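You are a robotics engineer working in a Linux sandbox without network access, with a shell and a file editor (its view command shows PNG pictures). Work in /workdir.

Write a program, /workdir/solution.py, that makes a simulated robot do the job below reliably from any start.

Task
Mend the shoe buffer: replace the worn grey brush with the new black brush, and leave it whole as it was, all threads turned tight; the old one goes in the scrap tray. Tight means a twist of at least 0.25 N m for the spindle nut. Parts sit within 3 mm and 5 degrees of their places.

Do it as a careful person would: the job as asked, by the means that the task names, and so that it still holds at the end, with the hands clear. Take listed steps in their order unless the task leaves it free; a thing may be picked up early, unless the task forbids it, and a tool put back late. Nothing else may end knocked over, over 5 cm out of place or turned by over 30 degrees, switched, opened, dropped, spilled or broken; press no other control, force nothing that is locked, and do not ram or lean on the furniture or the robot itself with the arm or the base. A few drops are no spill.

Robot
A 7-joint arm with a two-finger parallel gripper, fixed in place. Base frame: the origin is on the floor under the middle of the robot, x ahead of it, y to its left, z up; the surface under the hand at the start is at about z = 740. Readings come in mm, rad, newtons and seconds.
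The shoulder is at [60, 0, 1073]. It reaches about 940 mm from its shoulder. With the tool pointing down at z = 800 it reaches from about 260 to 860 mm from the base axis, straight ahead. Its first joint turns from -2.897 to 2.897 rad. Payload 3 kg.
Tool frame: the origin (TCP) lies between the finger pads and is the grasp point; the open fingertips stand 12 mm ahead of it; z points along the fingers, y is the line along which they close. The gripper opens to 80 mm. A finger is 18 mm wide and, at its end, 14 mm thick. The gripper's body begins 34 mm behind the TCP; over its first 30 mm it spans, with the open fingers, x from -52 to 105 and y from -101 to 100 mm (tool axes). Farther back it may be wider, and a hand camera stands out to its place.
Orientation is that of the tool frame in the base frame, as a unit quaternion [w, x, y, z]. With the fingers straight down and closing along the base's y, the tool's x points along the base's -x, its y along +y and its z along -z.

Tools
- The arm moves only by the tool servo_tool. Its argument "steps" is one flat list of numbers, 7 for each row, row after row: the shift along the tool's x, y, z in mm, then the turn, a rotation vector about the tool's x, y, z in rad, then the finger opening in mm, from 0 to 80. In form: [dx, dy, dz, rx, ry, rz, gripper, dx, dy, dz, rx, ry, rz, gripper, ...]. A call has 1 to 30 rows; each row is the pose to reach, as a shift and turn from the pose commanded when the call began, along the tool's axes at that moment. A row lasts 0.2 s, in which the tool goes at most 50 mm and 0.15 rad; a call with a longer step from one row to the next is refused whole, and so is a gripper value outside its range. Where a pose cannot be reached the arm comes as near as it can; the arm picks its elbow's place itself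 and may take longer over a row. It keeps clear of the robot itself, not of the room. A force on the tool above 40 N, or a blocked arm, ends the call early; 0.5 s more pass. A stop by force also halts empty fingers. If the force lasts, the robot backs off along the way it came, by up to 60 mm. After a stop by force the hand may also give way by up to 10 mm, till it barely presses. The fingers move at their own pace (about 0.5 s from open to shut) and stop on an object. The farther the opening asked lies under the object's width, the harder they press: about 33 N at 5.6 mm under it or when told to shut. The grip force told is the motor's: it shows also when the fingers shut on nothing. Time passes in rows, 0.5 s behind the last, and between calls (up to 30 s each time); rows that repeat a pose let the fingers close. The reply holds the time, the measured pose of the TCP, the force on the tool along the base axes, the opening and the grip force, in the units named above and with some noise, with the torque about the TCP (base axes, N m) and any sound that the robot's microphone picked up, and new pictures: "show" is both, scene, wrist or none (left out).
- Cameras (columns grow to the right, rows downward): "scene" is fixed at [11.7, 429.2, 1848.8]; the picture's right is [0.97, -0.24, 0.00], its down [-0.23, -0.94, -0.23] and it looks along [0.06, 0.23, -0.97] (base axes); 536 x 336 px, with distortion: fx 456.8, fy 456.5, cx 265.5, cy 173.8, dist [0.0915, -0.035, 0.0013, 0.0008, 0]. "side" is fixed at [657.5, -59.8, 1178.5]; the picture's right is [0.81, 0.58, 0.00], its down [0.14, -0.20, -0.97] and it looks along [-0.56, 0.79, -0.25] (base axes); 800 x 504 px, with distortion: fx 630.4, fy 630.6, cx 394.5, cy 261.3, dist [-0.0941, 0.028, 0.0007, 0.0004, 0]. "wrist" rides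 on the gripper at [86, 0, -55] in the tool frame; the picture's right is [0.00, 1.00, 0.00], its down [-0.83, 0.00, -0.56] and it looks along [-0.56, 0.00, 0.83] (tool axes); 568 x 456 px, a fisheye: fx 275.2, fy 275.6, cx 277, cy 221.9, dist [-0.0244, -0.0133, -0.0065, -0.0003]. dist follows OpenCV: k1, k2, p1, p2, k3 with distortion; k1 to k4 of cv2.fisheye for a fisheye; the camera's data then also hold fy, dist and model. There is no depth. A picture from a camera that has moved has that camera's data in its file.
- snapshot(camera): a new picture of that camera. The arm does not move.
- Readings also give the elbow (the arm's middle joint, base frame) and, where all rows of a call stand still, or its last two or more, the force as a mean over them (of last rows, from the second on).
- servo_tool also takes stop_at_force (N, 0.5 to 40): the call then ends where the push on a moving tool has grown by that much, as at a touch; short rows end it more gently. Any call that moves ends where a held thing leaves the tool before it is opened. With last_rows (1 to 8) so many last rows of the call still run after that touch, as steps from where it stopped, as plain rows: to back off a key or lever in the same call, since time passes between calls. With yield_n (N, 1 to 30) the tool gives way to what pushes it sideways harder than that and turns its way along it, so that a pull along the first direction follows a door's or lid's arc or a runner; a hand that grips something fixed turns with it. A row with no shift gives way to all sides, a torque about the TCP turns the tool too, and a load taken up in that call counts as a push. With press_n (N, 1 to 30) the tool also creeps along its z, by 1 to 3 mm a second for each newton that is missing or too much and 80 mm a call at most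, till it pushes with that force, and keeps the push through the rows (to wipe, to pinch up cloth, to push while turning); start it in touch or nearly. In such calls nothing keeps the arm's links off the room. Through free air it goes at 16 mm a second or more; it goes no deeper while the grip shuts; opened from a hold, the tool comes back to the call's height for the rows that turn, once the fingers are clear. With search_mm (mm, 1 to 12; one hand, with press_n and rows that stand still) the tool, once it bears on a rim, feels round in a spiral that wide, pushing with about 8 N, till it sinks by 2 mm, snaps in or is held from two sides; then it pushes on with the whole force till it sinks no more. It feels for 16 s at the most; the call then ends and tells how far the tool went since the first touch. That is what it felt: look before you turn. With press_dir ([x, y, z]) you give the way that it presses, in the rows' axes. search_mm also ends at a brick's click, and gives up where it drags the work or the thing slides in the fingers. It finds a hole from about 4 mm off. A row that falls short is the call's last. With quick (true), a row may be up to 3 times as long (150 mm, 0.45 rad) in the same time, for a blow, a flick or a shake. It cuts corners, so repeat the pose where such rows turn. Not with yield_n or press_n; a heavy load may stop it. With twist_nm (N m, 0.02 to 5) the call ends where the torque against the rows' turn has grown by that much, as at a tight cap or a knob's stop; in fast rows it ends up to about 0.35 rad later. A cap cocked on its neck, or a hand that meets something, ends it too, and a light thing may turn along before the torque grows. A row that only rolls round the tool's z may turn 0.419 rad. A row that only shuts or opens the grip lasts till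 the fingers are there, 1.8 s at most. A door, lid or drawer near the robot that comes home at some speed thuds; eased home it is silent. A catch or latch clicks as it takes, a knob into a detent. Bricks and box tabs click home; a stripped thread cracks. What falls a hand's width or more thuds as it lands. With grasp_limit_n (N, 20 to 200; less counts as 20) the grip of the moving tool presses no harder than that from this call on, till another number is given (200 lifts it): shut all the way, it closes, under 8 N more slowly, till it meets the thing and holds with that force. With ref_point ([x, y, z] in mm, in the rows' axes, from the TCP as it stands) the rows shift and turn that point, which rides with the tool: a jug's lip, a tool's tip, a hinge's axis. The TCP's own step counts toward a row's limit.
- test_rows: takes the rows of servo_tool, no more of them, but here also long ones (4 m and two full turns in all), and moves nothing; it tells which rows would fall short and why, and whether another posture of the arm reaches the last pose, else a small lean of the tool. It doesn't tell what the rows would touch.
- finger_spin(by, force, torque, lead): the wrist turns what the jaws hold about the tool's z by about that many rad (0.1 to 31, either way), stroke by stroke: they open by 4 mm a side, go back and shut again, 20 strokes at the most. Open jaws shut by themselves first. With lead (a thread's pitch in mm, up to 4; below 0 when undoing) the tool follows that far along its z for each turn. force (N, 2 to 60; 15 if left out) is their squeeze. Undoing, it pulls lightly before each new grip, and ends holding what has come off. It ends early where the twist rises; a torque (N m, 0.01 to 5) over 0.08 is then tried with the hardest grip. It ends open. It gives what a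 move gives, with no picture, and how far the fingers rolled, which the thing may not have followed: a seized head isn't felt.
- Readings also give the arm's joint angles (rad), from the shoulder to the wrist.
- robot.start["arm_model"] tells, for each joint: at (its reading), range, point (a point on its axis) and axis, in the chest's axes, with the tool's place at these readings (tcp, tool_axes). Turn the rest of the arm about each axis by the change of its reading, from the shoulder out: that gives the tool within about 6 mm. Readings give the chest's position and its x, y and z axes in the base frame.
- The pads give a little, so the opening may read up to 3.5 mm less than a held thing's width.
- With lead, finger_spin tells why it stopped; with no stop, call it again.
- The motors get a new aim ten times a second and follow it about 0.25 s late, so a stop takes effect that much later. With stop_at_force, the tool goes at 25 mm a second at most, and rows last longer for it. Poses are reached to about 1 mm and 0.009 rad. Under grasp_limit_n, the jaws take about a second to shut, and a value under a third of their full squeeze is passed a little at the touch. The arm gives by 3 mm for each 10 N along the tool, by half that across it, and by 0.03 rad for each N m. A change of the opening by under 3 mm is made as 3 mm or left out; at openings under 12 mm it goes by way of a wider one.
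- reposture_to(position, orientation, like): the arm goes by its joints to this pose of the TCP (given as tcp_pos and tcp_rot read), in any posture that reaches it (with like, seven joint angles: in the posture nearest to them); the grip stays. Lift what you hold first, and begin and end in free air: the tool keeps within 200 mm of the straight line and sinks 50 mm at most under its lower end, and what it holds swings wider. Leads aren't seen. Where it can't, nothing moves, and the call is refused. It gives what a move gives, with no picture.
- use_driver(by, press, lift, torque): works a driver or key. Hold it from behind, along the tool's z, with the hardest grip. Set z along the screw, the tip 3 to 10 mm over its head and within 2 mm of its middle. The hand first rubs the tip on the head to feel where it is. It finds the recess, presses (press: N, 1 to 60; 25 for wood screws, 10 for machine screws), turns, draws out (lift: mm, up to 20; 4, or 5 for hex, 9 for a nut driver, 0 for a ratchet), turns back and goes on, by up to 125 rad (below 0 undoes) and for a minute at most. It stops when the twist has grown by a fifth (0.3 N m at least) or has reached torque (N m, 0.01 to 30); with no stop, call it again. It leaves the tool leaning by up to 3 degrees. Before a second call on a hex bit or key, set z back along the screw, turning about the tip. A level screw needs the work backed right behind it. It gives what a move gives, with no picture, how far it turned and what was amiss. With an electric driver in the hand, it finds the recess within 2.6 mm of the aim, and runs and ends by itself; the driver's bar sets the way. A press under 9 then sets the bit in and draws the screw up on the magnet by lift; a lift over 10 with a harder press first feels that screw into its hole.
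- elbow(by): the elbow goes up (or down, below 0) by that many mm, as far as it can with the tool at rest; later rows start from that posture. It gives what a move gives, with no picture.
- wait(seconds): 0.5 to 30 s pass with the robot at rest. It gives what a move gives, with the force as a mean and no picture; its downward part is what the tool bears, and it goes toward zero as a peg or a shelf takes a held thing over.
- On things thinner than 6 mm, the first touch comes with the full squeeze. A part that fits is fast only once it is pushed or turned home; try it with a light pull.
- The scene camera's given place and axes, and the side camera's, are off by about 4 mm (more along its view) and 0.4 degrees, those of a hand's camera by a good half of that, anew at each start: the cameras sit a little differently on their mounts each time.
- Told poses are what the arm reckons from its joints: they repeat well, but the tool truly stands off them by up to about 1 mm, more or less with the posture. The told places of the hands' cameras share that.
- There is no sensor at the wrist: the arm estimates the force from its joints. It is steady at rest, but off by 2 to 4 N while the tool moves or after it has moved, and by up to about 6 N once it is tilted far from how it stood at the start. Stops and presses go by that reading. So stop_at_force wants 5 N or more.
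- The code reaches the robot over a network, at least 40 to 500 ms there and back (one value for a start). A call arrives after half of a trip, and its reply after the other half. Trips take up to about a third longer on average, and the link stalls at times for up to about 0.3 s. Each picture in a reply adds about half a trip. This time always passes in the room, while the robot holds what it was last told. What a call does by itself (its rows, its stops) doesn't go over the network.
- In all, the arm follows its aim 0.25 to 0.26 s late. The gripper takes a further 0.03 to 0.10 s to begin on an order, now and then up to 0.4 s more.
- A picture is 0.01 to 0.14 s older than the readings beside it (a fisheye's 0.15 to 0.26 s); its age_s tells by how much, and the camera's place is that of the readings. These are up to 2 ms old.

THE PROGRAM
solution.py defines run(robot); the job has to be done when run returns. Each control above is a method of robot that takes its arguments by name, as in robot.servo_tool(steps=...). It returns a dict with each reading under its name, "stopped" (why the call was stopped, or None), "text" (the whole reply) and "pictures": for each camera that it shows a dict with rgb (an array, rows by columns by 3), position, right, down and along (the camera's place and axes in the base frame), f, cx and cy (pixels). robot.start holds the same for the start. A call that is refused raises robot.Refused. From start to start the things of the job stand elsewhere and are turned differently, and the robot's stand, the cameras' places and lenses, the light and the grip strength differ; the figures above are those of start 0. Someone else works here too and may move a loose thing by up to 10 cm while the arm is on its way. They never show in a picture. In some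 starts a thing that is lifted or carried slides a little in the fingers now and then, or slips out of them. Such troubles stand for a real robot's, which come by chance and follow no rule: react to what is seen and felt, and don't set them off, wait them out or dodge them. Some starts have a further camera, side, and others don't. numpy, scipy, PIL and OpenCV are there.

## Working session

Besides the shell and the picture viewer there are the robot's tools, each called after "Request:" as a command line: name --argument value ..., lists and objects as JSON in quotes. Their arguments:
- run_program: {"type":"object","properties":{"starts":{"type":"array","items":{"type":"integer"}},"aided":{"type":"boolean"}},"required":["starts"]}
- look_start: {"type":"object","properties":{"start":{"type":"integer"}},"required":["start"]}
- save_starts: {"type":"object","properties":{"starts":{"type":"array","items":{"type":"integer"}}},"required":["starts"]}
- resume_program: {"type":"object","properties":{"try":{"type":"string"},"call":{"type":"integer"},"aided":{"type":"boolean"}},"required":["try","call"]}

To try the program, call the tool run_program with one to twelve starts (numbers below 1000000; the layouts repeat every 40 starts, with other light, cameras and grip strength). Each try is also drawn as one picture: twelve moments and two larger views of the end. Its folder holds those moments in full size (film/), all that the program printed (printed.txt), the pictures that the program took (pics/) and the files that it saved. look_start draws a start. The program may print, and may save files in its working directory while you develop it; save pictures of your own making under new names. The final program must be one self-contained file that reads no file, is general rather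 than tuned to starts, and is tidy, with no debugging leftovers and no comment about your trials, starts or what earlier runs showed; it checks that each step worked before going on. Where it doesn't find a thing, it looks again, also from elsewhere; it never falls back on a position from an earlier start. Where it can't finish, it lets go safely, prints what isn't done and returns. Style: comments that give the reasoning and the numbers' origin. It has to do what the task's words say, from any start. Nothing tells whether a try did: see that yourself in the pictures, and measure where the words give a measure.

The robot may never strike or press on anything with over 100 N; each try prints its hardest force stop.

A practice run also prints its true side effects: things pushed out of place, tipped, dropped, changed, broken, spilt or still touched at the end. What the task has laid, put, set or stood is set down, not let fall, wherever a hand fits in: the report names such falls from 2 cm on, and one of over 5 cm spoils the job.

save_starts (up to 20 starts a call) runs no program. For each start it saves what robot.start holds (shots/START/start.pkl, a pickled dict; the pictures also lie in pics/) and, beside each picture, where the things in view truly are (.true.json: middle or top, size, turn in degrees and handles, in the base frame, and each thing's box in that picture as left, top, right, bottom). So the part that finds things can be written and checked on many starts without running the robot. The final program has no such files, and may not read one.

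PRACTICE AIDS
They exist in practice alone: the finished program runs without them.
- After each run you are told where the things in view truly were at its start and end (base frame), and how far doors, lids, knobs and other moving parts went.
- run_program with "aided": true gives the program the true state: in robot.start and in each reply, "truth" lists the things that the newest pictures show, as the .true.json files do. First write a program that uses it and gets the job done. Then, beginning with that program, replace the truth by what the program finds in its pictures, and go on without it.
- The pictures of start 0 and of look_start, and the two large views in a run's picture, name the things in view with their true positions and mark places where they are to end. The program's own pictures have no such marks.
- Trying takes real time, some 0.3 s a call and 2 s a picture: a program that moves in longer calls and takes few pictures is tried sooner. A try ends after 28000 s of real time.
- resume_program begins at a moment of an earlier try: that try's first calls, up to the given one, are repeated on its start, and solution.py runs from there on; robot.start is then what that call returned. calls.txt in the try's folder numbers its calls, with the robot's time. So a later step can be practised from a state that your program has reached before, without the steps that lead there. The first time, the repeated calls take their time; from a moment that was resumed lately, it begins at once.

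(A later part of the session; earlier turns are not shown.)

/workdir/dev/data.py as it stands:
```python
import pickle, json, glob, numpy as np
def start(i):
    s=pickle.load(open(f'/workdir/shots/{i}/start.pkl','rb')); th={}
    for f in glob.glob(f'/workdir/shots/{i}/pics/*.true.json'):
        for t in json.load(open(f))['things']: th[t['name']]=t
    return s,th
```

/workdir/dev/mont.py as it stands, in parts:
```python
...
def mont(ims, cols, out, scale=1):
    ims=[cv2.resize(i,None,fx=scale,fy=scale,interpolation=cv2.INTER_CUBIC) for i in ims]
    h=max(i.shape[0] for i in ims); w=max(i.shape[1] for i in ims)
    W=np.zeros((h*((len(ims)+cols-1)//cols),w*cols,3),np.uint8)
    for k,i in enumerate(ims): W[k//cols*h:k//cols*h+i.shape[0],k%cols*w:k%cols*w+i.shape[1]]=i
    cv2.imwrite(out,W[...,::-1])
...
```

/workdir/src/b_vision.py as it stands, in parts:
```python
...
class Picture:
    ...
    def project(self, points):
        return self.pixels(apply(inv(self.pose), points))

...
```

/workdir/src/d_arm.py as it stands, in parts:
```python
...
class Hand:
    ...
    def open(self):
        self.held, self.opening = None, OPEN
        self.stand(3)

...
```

View /workdir/view/m.png

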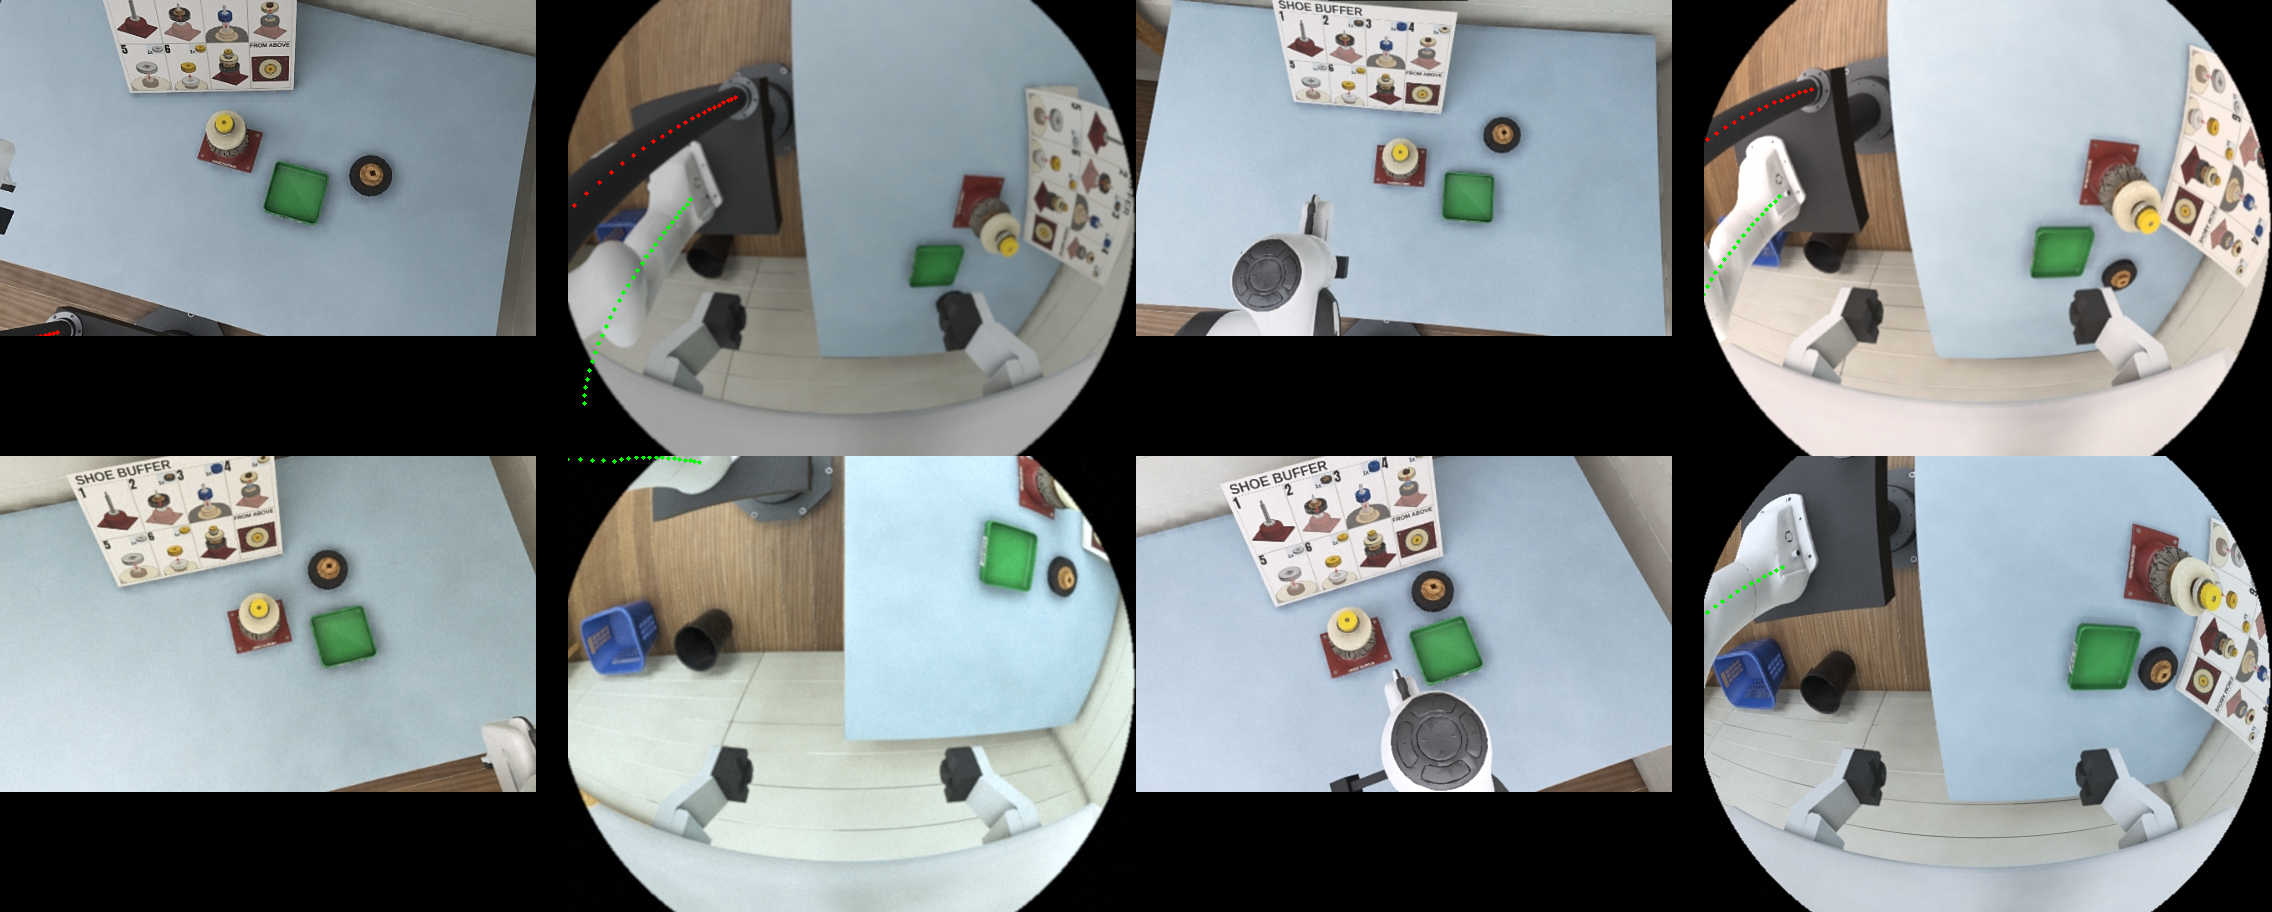

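```bash
cd /workdir; python - <<'P'
exec(open('dev/base.py').read())
ims=[]
for i in (3,16):
    s,t=start(i)
    p=Picture(s['pictures']['side']); im=s['pictures']['side']['rgb'].copy()
    pts=np.c_[np.tile((-167,163),(12,1)),np.linspace(700,1800,12)]
    for q in p.project(pts): cv2.circle(im,tuple(q.round().astype(int)),2,(255,0,0),-1)
    ims.append(im)
mont(ims,2,'view/m.png')
P
ls runs/019_start3/film runs/019_start3/pics
```

```text
runs/019_start3/film:
00_0s.png
01_0s.png
02_0s.png
03_7s.png
04_7s.png
05_7s.png
06_7s.png
07_7s.png
08_7s.png
09_11s.png
10_11s.png
11_11s.png

runs/019_start3/pics:
000_scene.json
000_scene.png
000_side.json
000_side.png
000_wrist.json
000_wrist.png
```

View /workdir/view/m.png

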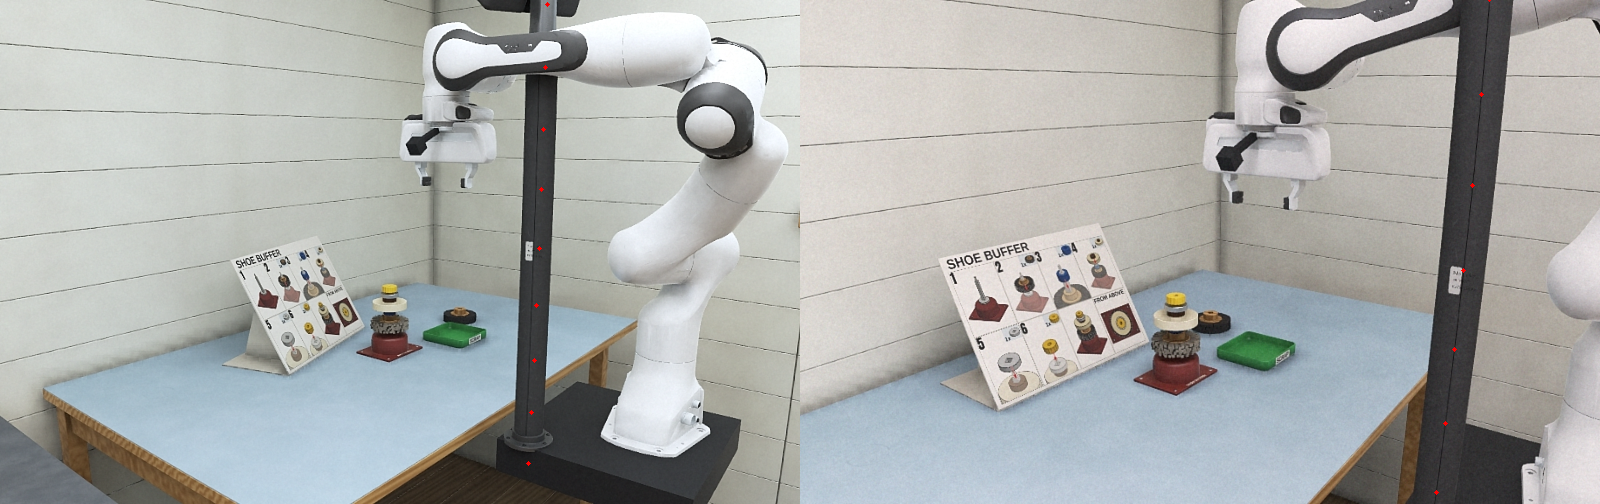

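```bash
cd /workdir; wc -l src/* dev/*; cat src/a_shapes.py src/b_vision.py
```

```text
   178 src/a_shapes.py
   186 src/b_vision.py
   198 src/c_things.py
   273 src/d_arm.py
   502 src/e_job.py
    39 dev/base.py
    15 dev/cam.py
     6 dev/data.py
    38 dev/drops.py
    22 dev/e1.py
    10 dev/e2.py
    26 dev/e3.py
    21 dev/e4.py
    30 dev/e5.py
    19 dev/e6.py
    31 dev/e7.py
    17 dev/e8.py
    24 dev/e9.py
     7 dev/grips.py
     9 dev/held.py
    48 dev/ik.py
    59 dev/lib0.py
    26 dev/look1.py
     8 dev/make.sh
    18 dev/mont.py
    29 dev/probe.py
    27 dev/rings.py
    19 dev/squash.py
     6 dev/sub.py
    40 dev/t1.py
    30 dev/t2.py
    18 dev/t3.py
    13 dev/t4.py
    12 dev/t5.py
    19 dev/t6.py
    21 dev/t7.py
    11 dev/t8.py
    19 dev/tray.py
    22 dev/why.py
    64 dev/wrap.py
     7 dev/x1.py
  2167 total
"""Mends the shoe buffer: takes the stack off its spindle, scraps the worn brush, builds the stack up again.

Lengths are in mm and angles in rad. A pose is a 4 x 4 matrix in the base frame unless its name says otherwise.
A thing's own frame lies in the middle of its foot, with z up.
"""
from contextlib import suppress
from copy import copy
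from dataclasses import dataclass, replace
from itertools import chain, product

import cv2
import numpy as np
from numpy.linalg import inv, norm
from scipy.optimize import least_squares
from scipy.spatial.transform import Rotation

TABLE = 740.0
QUARTER = np.pi / 2
UP = np.array([0.0, 0.0, 1.0])


class Setback(Exception):
    """A step went wrong, but may be tried again."""


class Stuck(Exception):
    """The job cannot be finished."""


# ---------------------------------------------------------------- poses

def frame(place=(0, 0, 0), turn=(0, 0, 0)):
    """A pose from a place and a rotation vector, or a stack of poses from stacks of them."""
    place, turn = np.broadcast_arrays(np.array(place, float), np.array(turn, float))
    pose = np.tile(np.eye(4), place.shape[:-1] + (1, 1))
    pose[..., :3, :3] = Rotation.from_rotvec(turn.copy()).as_matrix()
    pose[..., :3, 3] = place
    return pose


def turn_of(pose):
    return Rotation.from_matrix(pose[..., :3, :3]).as_rotvec()


def standing(xy, z, yaw=0.0):
    return frame((xy[0], xy[1], z), (0, 0, yaw))


def at_height(pose, z):
    return frame((0, 0, z - pose[2, 3])) @ pose


def apply(pose, points):
    """Points through one pose, or through a stack of poses."""
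    return points @ np.swapaxes(pose[..., :3, :3], -1, -2) + pose[..., None, :3, 3]


def yaw_of(pose):
    return np.arctan2(pose[1, 0] - pose[0, 1], pose[0, 0] + pose[1, 1])


def lean_of(pose):
    return np.arccos(np.clip(pose[2, 2], -1, 1))


def wrap(angle, period=2 * np.pi):
    return (angle + period / 2) % period - period / 2


def grid(*axes):
    return np.stack(np.meshgrid(*axes, indexing='ij'), -1).reshape(-1, len(axes)).astype(float)


def span(half, step):
    return np.arange(-half, half + step / 2, step)


# ---------------------------------------------------------------- shapes

@dataclass(frozen=True)
class Solid:
    """An upright cylinder (half: its radius) or box (half: its two half widths) from low to high."""
    half: tuple
    low: float
    high: float
    rims: str = ''      # the rims that show as clean edges in a picture: 't'op, 'b'ottom
    wall: float = 0.0   # the thickness of its wall, if it is hollow

    def distance(self, points):
        if len(self.half) == 1:
            out = np.hypot(points[..., 0], points[..., 1]) - self.half[0]
        else:
            beyond = np.abs(points[..., :2]) - self.half
            out = norm(np.maximum(beyond, 0), axis=-1) + np.minimum(beyond.max(-1), 0)
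        if self.wall:
            out = np.maximum(out, -out - self.wall)
        over = np.maximum(points[..., 2] - self.high, self.low - points[..., 2])
        return np.hypot(np.maximum(out, 0), np.maximum(over, 0)) + np.minimum(np.maximum(out, over), 0)

    def hides(self, points, eye, skin=0.15):
        """Whether the solid, less a thin skin so that its own rims stay visible, is between points and eye."""
        ray = eye - points + 1e-9
        ends = [(np.array([[self.low + skin], [self.high - skin]]) - points[:, 2]) / ray[:, 2]]
        sides = np.array([[-1], [1]])
        if len(self.half) == 1:
            a, b = (ray[:, :2] ** 2).sum(1), (ray[:, :2] * points[:, :2]).sum(1)
            c = (points[:, :2] ** 2).sum(1) - (self.half[0] - skin) ** 2
            ends.append((sides * np.sqrt(np.maximum(b * b - a * c, 0)) - b) / a)
        else:
            ends += [(sides * (self.half[k] - skin) - points[:, k]) / ray[:, k] for k in (0, 1)]
        ends = np.sort(ends, axis=1)
        return np.maximum(ends[:, 0].max(0), 0) < np.minimum(ends[:, 1].min(0), 1)


def loop(half, z):
    """Points round a level circle or rectangle, and the direction of the line at each."""
    if len(half) == 1:
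        angle = np.linspace(0, 2 * np.pi, 64 if half[0] > 10 else 24, endpoint=False)
        along = np.c_[-np.sin(angle), np.cos(angle)]
        flat = half[0] * np.c_[np.cos(angle), np.sin(angle)]
    else:
        out = np.repeat([[1, 0], [0, 1], [-1, 0], [0, -1]], 12, axis=0)
        along = np.c_[-out[:, 1], out[:, 0]]
        # The corners are left out: they are rounded or blurred.
        flat = (out + along * np.tile(np.linspace(-0.78, 0.78, 12), 4)[:, None]) * half
    return np.c_[flat, np.full(len(flat), z)], np.c_[along, np.zeros(len(flat))]


@dataclass(eq=False)
class Thing:
    name: str
    solids: tuple
    rings: tuple = ()       # its look from above: (colour, inner radius, outer radius, height)
    hole: tuple = ()        # half size of the opening in its top
    seat: float = 0.0       # height of its foot over the table when it is on the spindle
    ledge: float = 0.0      # for a part too wide for the fingers: the height of its hub's foot
    tilt: float = 0.0       # lean of a hand that can take it along the spindle
    soft: float = 0.0       # for a part that gives in the grip: the opening at which it begins to
    two_faced: bool = False  # whether it is the same upside down
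    pose: np.ndarray = None
    place: str = 'table'    # upright on it; or 'spindle', 'tray', 'hand', 'lost', or 'astray' anywhere else

    @property
    def xy(self):
        return self.pose[:2, 3]

    @property
    def height(self):
        return np.ceil(max(solid.high for solid in self.solids))

    @property
    def radius(self):
        return max(norm(solid.half) for solid in self.solids)

    def middle(self, pose):
        """The middle of the piece that the fingers take."""
        return pose[:3, 3] + pose[:3, 2] * (self.ledge + self.height) / 2

    def lowest(self, pose):
        """The height of a round thing's lowest point."""
        return pose[2, 3] + min(z * pose[2, 2] - solid.half[0] * norm(pose[2, :2])
                                for solid in self.solids for z in (solid.low, solid.high))

    def outline(self, eye):
        """The points of its edges that are seen from the eye (in its frame), and the edges' directions."""
        loops = [loop(solid.half, solid.high if rim == 't' else solid.low)
                 for solid in self.solids for rim in solid.rims]
        if self.hole:
            loops.append(loop(self.hole, self.height))
        points, along = (np.concatenate(part) for part in zip(*loops))
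        seen = ~np.any([solid.hides(points, eye) for solid in self.solids], axis=0)
        return points[seen], along[seen]

    def distance(self, points):
        local = apply(inv(self.pose), points)
        return np.min([solid.distance(local) for solid in self.solids], axis=0)


# ---------------------------------------------------------------- pictures

# Colours as ranges of log G, log R/G and log B/G, each less the table's in the same picture: that takes
# out exposure and colour cast. The brightness ranges are wide since the hand shades what it comes near.
COLOURS = {
    'table': ((-0.9, 0.45), (-0.07, 0.06), (-0.06, 0.07)),
    'yellow': ((-1.1, 0.5), (0.05, 0.6), (-3.0, -0.65)),
    'cream': ((-0.7, 0.5), (0.07, 0.3), (-0.5, -0.13)),
    'steel': ((-0.9, 0.5), (0.06, 0.25), (-0.25, -0.04)),
    'brown': ((-2.2, -0.4), (0.25, 1.0), (-0.6, -0.03)),
    'blue': ((-2.0, -0.2), (-1.5, -0.25), (0.22, 1.2)),
    'orange': ((-1.4, 0.1), (0.25, 0.75), (-1.0, -0.28)),
    'black': ((-3.0, -0.95), (-0.1, 0.35), (-0.3, 0.15)),
    'grey': ((-0.95, -0.05), (0.1, 0.35), (-0.35, -0.06)),
    'red': ((-2.2, -0.5), (0.5, 1.5), (-0.25, 0.2)),
    'green': ((-1.2, 0.3), (-1.5, -0.25), (-1.2, -0.28)),
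}
COLOUR_BLUR = np.array([0.08, 0.015, 0.015])


def camera_pose(shot):
    pose = np.eye(4)
    pose[:3] = np.c_[shot['right'], shot['down'], shot['along'], shot['position']]
    return pose


def sample(image, pixels):
    flat = pixels.reshape(-1, pixels.shape[-2], 2).astype(np.float32)
    values = cv2.remap(image, flat, None, cv2.INTER_LINEAR, borderMode=cv2.BORDER_CONSTANT)
    return values.reshape(pixels.shape[:-1] + image.shape[2:])


class Picture:
    def __init__(self, shot, mount=np.eye(4), tool=None, opening=80.0):
        """mount: how the camera truly sits in its told frame. tool: the hand's pose, for a wrist picture."""
        self.lens, self.tool, self.opening = shot, tool, opening
        self.pose = camera_pose(shot) @ mount
        self.rgb = cv2.GaussianBlur(shot['rgb'].astype(np.float32), (0, 0), 0.6)
        self.usable = np.ones(self.rgb.shape[:2], np.float32)
        if tool is not None:
            self._mask_hand()
        self.tint, self.likenesses = None, {}

    def remounted(self, change):
        other = copy(self)
        other.pose = self.pose @ change
        return other

    def _mask_hand(self):
        """Leaves out the fisheye's dark corners, the gripper's body and the fingers."""
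        rows, columns = np.indices(self.usable.shape)
        self.usable[np.hypot(columns - self.lens['cx'], rows - self.lens['cy']) > 1.01 * self.lens['f']] = 0
        body = self.project(apply(self.tool, grid([23], span(130, 10), [-33])))
        shapes = [np.r_[body, body[::-1] + (0, 500)]]
        for side in (-1, 1):
            for box in (grid((-10, 10), side * (self.opening / 2 + np.array([-0.5, 16])), (-10, 13)),
                        grid((-13, 13), side * (self.opening / 2 + np.array([5, 30])), (-36, -8))):
                shapes.append(cv2.convexHull(self.project(apply(self.tool, box)).astype(np.float32)))
        for shape in shapes:
            cv2.fillPoly(self.usable, [shape.round().astype(np.int32)], 0)

    def pixels(self, points):
        """Pixels of points that are given in the camera's frame."""
        k = self.lens['dist']
        x, y, z = np.moveaxis(points, -1, 0)
        if self.lens['model'] == 'fisheye':
            off = np.hypot(x, y) + 1e-9
            angle = np.arctan2(off, z)
            scale = angle * np.polyval([*k[3::-1], 1], np.minimum(angle, 1.3) ** 2) / off
            u, v = x * scale, y * scale
        else:
            x, y = x / np.maximum(z, 1), y / np.maximum(z, 1)
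            r2 = np.minimum(x * x + y * y, 1)
            scale = np.polyval([k[4], k[1], k[0], 1], r2)
            u = x * scale + 2 * k[2] * x * y + k[3] * (r2 + 2 * x * x)
            v = y * scale + k[2] * (r2 + 2 * y * y) + 2 * k[3] * x * y
        return np.stack([self.lens['f'] * u + self.lens['cx'], self.lens['fy'] * v + self.lens['cy']], -1)

    def project(self, points):
        return self.pixels(apply(inv(self.pose), points))

    def likeness(self, colour):
        """For each pixel, 0 to 1: how well it has that colour."""
        if self.tint is None:
            level = np.log(self.rgb + 8)
            tint = level - level[..., 1:2]
            tint[..., 1], tint[..., 0] = tint[..., 0], level[..., 1]
            # The table is the largest pale blue area: take the bluer half of the bright, pale pixels.
            pale = tint[(self.usable > 0) & (tint[..., 0] > 4.6) & (np.abs(tint[..., 1:]).max(-1) < 0.35)]
            blueness = pale[:, 2] - pale[:, 1]
            self.tint = tint - np.median(pale[blueness > np.percentile(blueness, 85) - 0.08], axis=0)
        if colour not in self.likenesses:
            low, high = np.array(COLOURS[colour]).T
            inside = np.minimum(self.tint - low, high - self.tint) / COLOUR_BLUR
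            self.likenesses[colour] = np.clip(0.5 + inside / 4, 0, 1).prod(-1).astype(np.float32) * self.usable
        return self.likenesses[colour]

    def normals(self, in_camera, points, along):
        """Pixels of outline points, and the unit vectors across the outline there."""
        at = self.pixels(apply(in_camera, points))
        step = self.pixels(apply(in_camera, points + along)) - at
        return at, step[..., ::-1] * (1, -1) / (norm(step, axis=-1, keepdims=True) + 1e-9)

    def contrast(self, at, across):
        """0 to 1: how clear a step in colour lies across these pixels. A step of 10 % counts half."""
        one, other = sample(self.rgb, at + across), sample(self.rgb, at - across)
        step = norm(one - other, axis=-1) / (norm(one + other, axis=-1) / 2 + 30)
        return step / (step + 0.1) * (sample(self.usable, at) > 0.99)

    def edges(self, in_camera, thing, reach):
        """Pairs the thing's outline with the nearest clear edges within reach (pixels)."""
        points, along = thing.outline(inv(in_camera)[:3, 3])
        at, across = self.normals(in_camera, points, along)
        offsets = span(reach + 1, 0.5)
        line = at[:, None] + offsets[:, None] * across[:, None]
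        aside = across[:, None, ::-1] * (1, -1)
        profile = sum(sample(self.rgb, line + k * aside) for k in (-1, 0, 1))
        slope = norm(profile[:, 2:] - profile[:, :-2], axis=-1)
        before, here, after = slope[:, :-2], slope[:, 1:-1], slope[:, 2:]
        merit = here * (here >= before) * (here > after) * np.exp(-(offsets[2:-2] / reach) ** 2)
        best = (np.arange(len(at)), merit.argmax(1))
        peak = 0.25 * (before - after)[best] / np.minimum((before - 2 * here + after)[best], -1e-6)
        found = at + (offsets[2:-2][best[1]] + np.clip(peak, -0.5, 0.5))[:, None] * across
        usable = sample(self.usable, at[None])[0] > 0.99
        weight = self.contrast(found[None], across[None])[0] * (merit[best] > 0)
        return points[usable], found[usable], across[usable], weight[usable]


def align(pictures, thing, views_of, spread, reaches=(4, 3, 2, 1.5, 1.5)):
    """Fits numbers so that the thing's outline lies on the pictures' edges.

    views_of(numbers) gives the thing's pose in each camera's frame; spread is how far each number is
    expected to be from zero. Returns the numbers and the share of the outline that lies on an edge.
    """
    spread = np.array(spread, float)
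    numbers = np.zeros(len(spread))
    for reach in reaches:
        pairs = [picture.edges(pose, thing, reach) for picture, pose in zip(pictures, views_of(numbers))]
        weight = np.concatenate([pair[3] for pair in pairs])

        def misses(values):
            return np.concatenate([((picture.pixels(apply(pose, points)) - found) * across).sum(1)
                                   for picture, pose, (points, found, across, _)
                                   in zip(pictures, views_of(values), pairs)])

        for _ in range(3):
            miss = misses(numbers)
            slopes = np.array([misses(numbers + step) - miss for step in np.diag(spread * 1e-3)]).T * 1e3
            trust = weight / (1 + (miss / (0.3 * reach)) ** 2)      # far pairs are likely other edges
            numbers -= spread * np.linalg.solve(slopes.T * trust @ slopes + np.eye(len(spread)),
                                                slopes.T * trust @ miss + numbers / spread)
    on_edge = (np.abs(misses(numbers)) < 1.0) & (weight > 0.3)
    return numbers, on_edge.sum() / max(len(on_edge), 40)


def merits(pictures, thing, poses):
    """For poses so near each other that the same edges show: how well the outline lies on the pictures' edges."""
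    merit = 0
    for picture in pictures:
        in_camera = inv(picture.pose) @ poses
        outline = thing.outline(inv(in_camera[len(poses) // 2])[:3, 3])
        merit = merit + picture.contrast(*picture.normals(in_camera, *outline)).sum(1)
    return merit


def best_pose(pictures, thing, poses):
    return poses[merits(pictures, thing, poses).argmax()]


def best_yaw(pictures, thing, pose, period=QUARTER):
    poses = pose @ frame(turn=np.outer(span(period / 2, 0.025), UP))
    merit = [merits(pictures, thing, near) for near in np.array_split(poses, len(poses) // 5)]
    return poses[np.concatenate(merit).argmax()]


def fit(picture, thing, pose, spread):
    """Refines a pose; spread is for the shifts along and the turns about the thing's own axes."""
    top = frame((0, 0, thing.height))

    def moved(numbers):
        return pose @ top @ frame(numbers[:3], numbers[3:]) @ inv(top)

    numbers, share = align([picture], thing, lambda numbers: [inv(picture.pose) @ moved(numbers)], spread)
    return moved(numbers), share
```

```bash
cd /workdir; cat src/c_things.py
```

```text
# ---------------------------------------------------------------- the things
# Sizes were measured in wrist pictures. A rim's size is that of the edge that shows, which lies
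# a few tenths inside the part's rounded rim.

SQUARE_HOLE = (6.2, 6.2)    # on a square spindle of 12 mm: room for about 2 degrees either way
SQUARE_TOP = 153.0          # over the table: where the square ends and the threaded stud begins
STUD_TOP = 172.0
TRAY_FLOOR = 4.0
PITCH = 1.25                # the stud is M8
TILT = np.pi / 4
GRIPS = (22, 50)            # the grips are 31 to 45 wide and the disc's gives by 6; the bare spindle has 17 at most

BASE = (Solid((69.6, 54.7), 0, 5, 't'), Solid((47,), 5, 50), Solid((11,), 50, STUD_TOP))
WHOLE_BUFFER = Thing(
    'buffer',
    BASE[:2] + (Solid((50,), 62, 86), Solid((43.9,), 116.2, 133.4, 'tb'), Solid((18,), 134, 146),
                Solid((22.7,), 146, 156), Solid((18.3,), 156, 173.7, 't')),
    (('yellow', 6, 16, 170), ('cream', 29, 41, 132), ('red', 48, 62, 5)), hole=(4.35,))


def make_brush(name, colour):
    """The bristles are ragged, so only the wooden hub and its flange serve as edges."""
    return Thing(name, (Solid((50,), 0, 22), Solid((27.9,), 22, 23.8, 't'), Solid((17.8,), 24, 37.7, 't')),
                 (('orange', 10, 25, 29), (colour, 34, 45, 22)), SQUARE_HOLE,
                 seat=62, ledge=24, tilt=TILT)


def make_stack():
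    """The parts above the brush, from the top down.

    An upright hand meets the stud with its body before it reaches the spacer or the brush, so these
    two need a leaning hand.
    """
    return (Thing('spindle nut', (Solid((18.3,), 4.2, 17.7, 'tb'),), (('yellow', 6, 16, 11),), (4.35,),
                  seat=156),
            Thing('clamp plate', (Solid((22.9,), 0.3, 9.5, 'tb'),), (('steel', 10, 20, 10),), SQUARE_HOLE,
                  seat=146, two_faced=True),
            Thing('polishing disc', (Solid((43.9,), 0.2, 17.4, 'tb'), Solid((17.8,), 18, 29.5, 'tb')),
                  (('brown', 0, 16, 26), ('cream', 27, 41, 16)), SQUARE_HOLE, seat=116, ledge=18, soft=35),
            Thing('spindle spacer', (Solid((15.8,), 0.2, 15.6, 'tb'),), (('blue', 8, 15, 11),), SQUARE_HOLE,
                  seat=100, tilt=TILT, two_faced=True))


def make_tray():
    return Thing('scrap tray', (Solid((67.5, 65), 0, 24, wall=3),), (('green', 55, 70, 18),), (65, 62.5))


# ---------------------------------------------------------------- finding them

def sightings(pictures, thing, centre, half, floor=TABLE, ground='table'):
    """The three places within half of centre that best have the thing's colours: (score 0 to 1, xy).

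    ground is the colour that must lie around it; that tells the parts from their pictures on the leaflet.
    """
    step = 3.0
    rings = thing.rings + (((ground, thing.radius + 8, thing.radius + 18, 0),) if ground else ())
    kernel = span(step * np.ceil(max(ring[2] for ring in rings) / step), step)
    radius = np.hypot(kernel[:, None], kernel)
    offsets = span(half + kernel[-1], step)
    cells = centre + grid(offsets, offsets).reshape(len(offsets), -1, 2)
    score = 1.0
    for picture, (colour, inner, outer, height) in product(pictures, rings):
        ring = ((radius >= inner) & (radius <= outer)).astype(np.float32)
        pixels = picture.project(np.dstack([cells, np.full(cells.shape[:2], floor + height)]))
        alike, seen = (cv2.filter2D(sample(layer, pixels), -1, ring / ring.sum())
                       for layer in (picture.likeness(colour), picture.usable))
        score = score * np.maximum(alike, 0) / np.maximum(seen, 0.6)
    score = score ** (1 / len(rings) / len(pictures)) * (np.abs(cells - centre).max(-1) <= half)
    found = []
    for _ in range(3):
        peak = np.unravel_index(score.argmax(), score.shape)
        found.append((score[peak], cells[peak]))
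        score[norm(cells - cells[peak], axis=-1) < 40] = 0
    return found


def has_left(picture, thing):
    """Whether the picture shows bare table in a good part of the place where the thing stood."""
    _, inner, outer, height = thing.rings[-1]
    ring = apply(thing.pose, loop(((inner + outer) / 2,), height)[0])
    return sample(picture.likeness('table'), picture.project(ring)).mean() > 0.25


def shifted(pose, half, step):
    return frame(grid(span(half, step), span(half, step), [0])) @ pose


def locate(picture, thing, centre, half, floor=TABLE, ground='table'):
    """The pose of a thing that stands on the floor given, within half of centre, or None."""
    for score, xy in sightings([picture], thing, centre, half, floor, ground):
        if score < 0.45:
            break
        # Colours place it to about 10 mm; the outline does the rest.
        pose = standing(xy, floor)
        for reach, step in ((0, 1), (12, 1.5), (3, 0.75)):
            pose = best_yaw([picture], thing, best_pose([picture], thing, shifted(pose, reach, step)), np.pi)
        pose, share = fit(picture, thing, pose, (2, 2, 0.5, 0.003, 0.003, 0.1))
        if share > 0.7:
            return pose
    return None


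def locate_astray(pictures, thing, centre):
    return None


def locate_on_spindle(picture, thing, spindle, height=None):
    """The pose of a part that is on the spindle, or None.

    Unless its height over the table is given, all from its seat up are tried. That needs the slanting
    view of an upright hand; a leaning hand looks straight down and can't tell heights apart.
    """
    rims = replace(thing, hole=())      # the spindle hides the hole
    heights = np.arange(thing.seat - 2, STUD_TOP + 2, 0.75) if height is None else [height]
    pose = best_pose([picture], rims, np.concatenate([shifted(frame(z * UP) @ spindle, 1, 1) for z in heights]))
    pose, share = fit(picture, rims, pose, (0.3, 0.3, 1 if height is None else 0.1, 0.002, 0.002, 0.001))
    colour = sightings([picture], thing, pose[:2, 3], 3, pose[2, 3], None)[0][0]
    return pose if share > 0.55 and colour > 0.2 else None


def locate_held(picture, thing, expected):
    """The pose of the part in the fingers, or None.

    The pads keep it between them, so it can only have slid along them, swung about the line between
    them, or rolled about its own axis.
    """
    tool = picture.tool
    if picture.opening < thing.soft:
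        # A squashed part looks like a whole one seen through a lens that is stretched between the fingers.
        stretch = tool @ np.diag([1, thing.soft / picture.opening, 1, 1]) @ inv(tool)
        picture = picture.remounted(inv(picture.pose) @ stretch @ picture.pose)
    fits = []
    for shift, swing, lean in ((3, 0.0, 0.002), (12, 0.45, 0.03)):
        slides = grid(span(shift, 1), span(2, 1), span(shift, 1), [0], span(swing, 0.075), [0])
        slides = slides[(slides[:, 1] == 0) | (swing == 0)]
        pose = best_pose([picture], thing, tool @ frame(slides[:, :3], slides[:, 3:]) @ inv(tool) @ expected)
        fits.append(fit(picture, thing, best_yaw([picture], thing, pose), (2, 2, 1, lean, lean, 0.1)))
    # The wide search has more ways to match by chance, so it must be clearly better.
    pose, share = fits[1] if fits[1][1] > fits[0][1] + 0.08 else fits[0]
    return pose if share > 0.5 else None


def locate_leaflet(pictures, buffer):
    """The leaflet that stands behind the buffer, as a box whose top is its face (414 x 302 mm, 60 degrees steep)."""
    face = frame(turn=(np.radians(60), 0, 0)) @ frame((0, 151, 0))
    # Its lower part is not table; the bands before its foot and beside its lower edges are.
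    across, up = np.linspace(-197, 197, 12), np.linspace(-141, -40, 4)
    inside = np.r_[grid(across, (-141, -100), [0]), grid((-197, 197), up, [0])]
    outside = np.r_[grid(across, (-161, -175), [0]), grid((-217, 217), up, [0])]
    pose = buffer @ frame((0, 180, 0))
    for x, y, yaw in ((span(400, 20), span(120, 10), span(0.6, 0.075)),
                      (span(20, 4), span(12, 3), span(0.075, 0.015))):
        steps = grid(x, y, [0], [0], [0], yaw)
        poses = pose @ frame(steps[:, :3], steps[:, 3:])
        merit = 0
        for picture in pictures:
            table = picture.likeness('table')
            one, other = (picture.project(apply(poses @ face, points)) for points in (inside, outside))
            merit = merit + (sample(picture.usable - table, one) * sample(table, other)).mean(1)
        pose = poses[merit.argmax()]
    # 8 mm more all round allow for the error of this fit.
    return Thing('leaflet', (Solid((215, 159), -150, 8),), pose=pose @ face)


def bare_spots(pictures, centre):
    """Places round the centre where some picture shows nothing but table within 75 mm."""
    spots = centre + grid(span(480, 30), span(480, 30))
    patch = np.concatenate([loop((radius,), TABLE)[0][::4] for radius in (25, 50, 75)])
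    points = patch + np.c_[spots, np.zeros(len(spots))][:, None]
    bare = np.max([sample(picture.likeness('table'), picture.project(points)) for picture in pictures], axis=0)
    return spots[bare.min(1) > 0.5]


def calibrate(pictures, buffer):
    """Fits the buffer's pose and the wrist camera's true mount to pictures taken round the buffer.

    The told mount is off by up to 6 mm, and the holes leave a tenth of that. As the hand turns over the
    spindle, an error of the mount goes round with it and one of the buffer's place does not.
    Returns both poses and the share of the outline that then lies on edges.
    """
    # A first guess: where the round parts seem to be in each picture alone, split into the two errors.
    stack = Thing('stack', WHOLE_BUFFER.solids[1:], hole=WHOLE_BUFFER.hole)
    cube = frame(grid(span(12, 1.5), span(12, 1.5), span(9, 1.5))) @ buffer
    seeming = np.concatenate([(best_pose([picture], stack, cube) - buffer)[:3, 3] for picture in pictures])
    effect = np.concatenate([np.c_[np.eye(3, 2), -picture.pose[:3, :3]] for picture in pictures])
    errors = least_squares(lambda errors: effect @ errors - seeming, np.zeros(5), loss='soft_l1').x
    buffer, mount = frame((*errors[:2], 0)) @ buffer, frame(errors[2:])
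    for reaches in ((5, 4, 3, 2), (3, 2, 1.5, 1.5)):
        views = [picture.remounted(mount) for picture in pictures]
        buffer = best_yaw(views, WHOLE_BUFFER, buffer, np.pi)

        def views_of(numbers):
            return [inv(view.pose @ frame(numbers[4:7], numbers[7:])) @ buffer @ frame(numbers[:3], numbers[3] * UP)
                    for view in views]

        found, share = align(views, WHOLE_BUFFER, views_of, (3, 3, 1, 0.03, 3, 3, 3, 0.006, 0.006, 0.006), reaches)
        buffer, mount = buffer @ frame(found[:3], found[3] * UP), mount @ frame(found[4:7], found[7:])
    return buffer, mount, share
```

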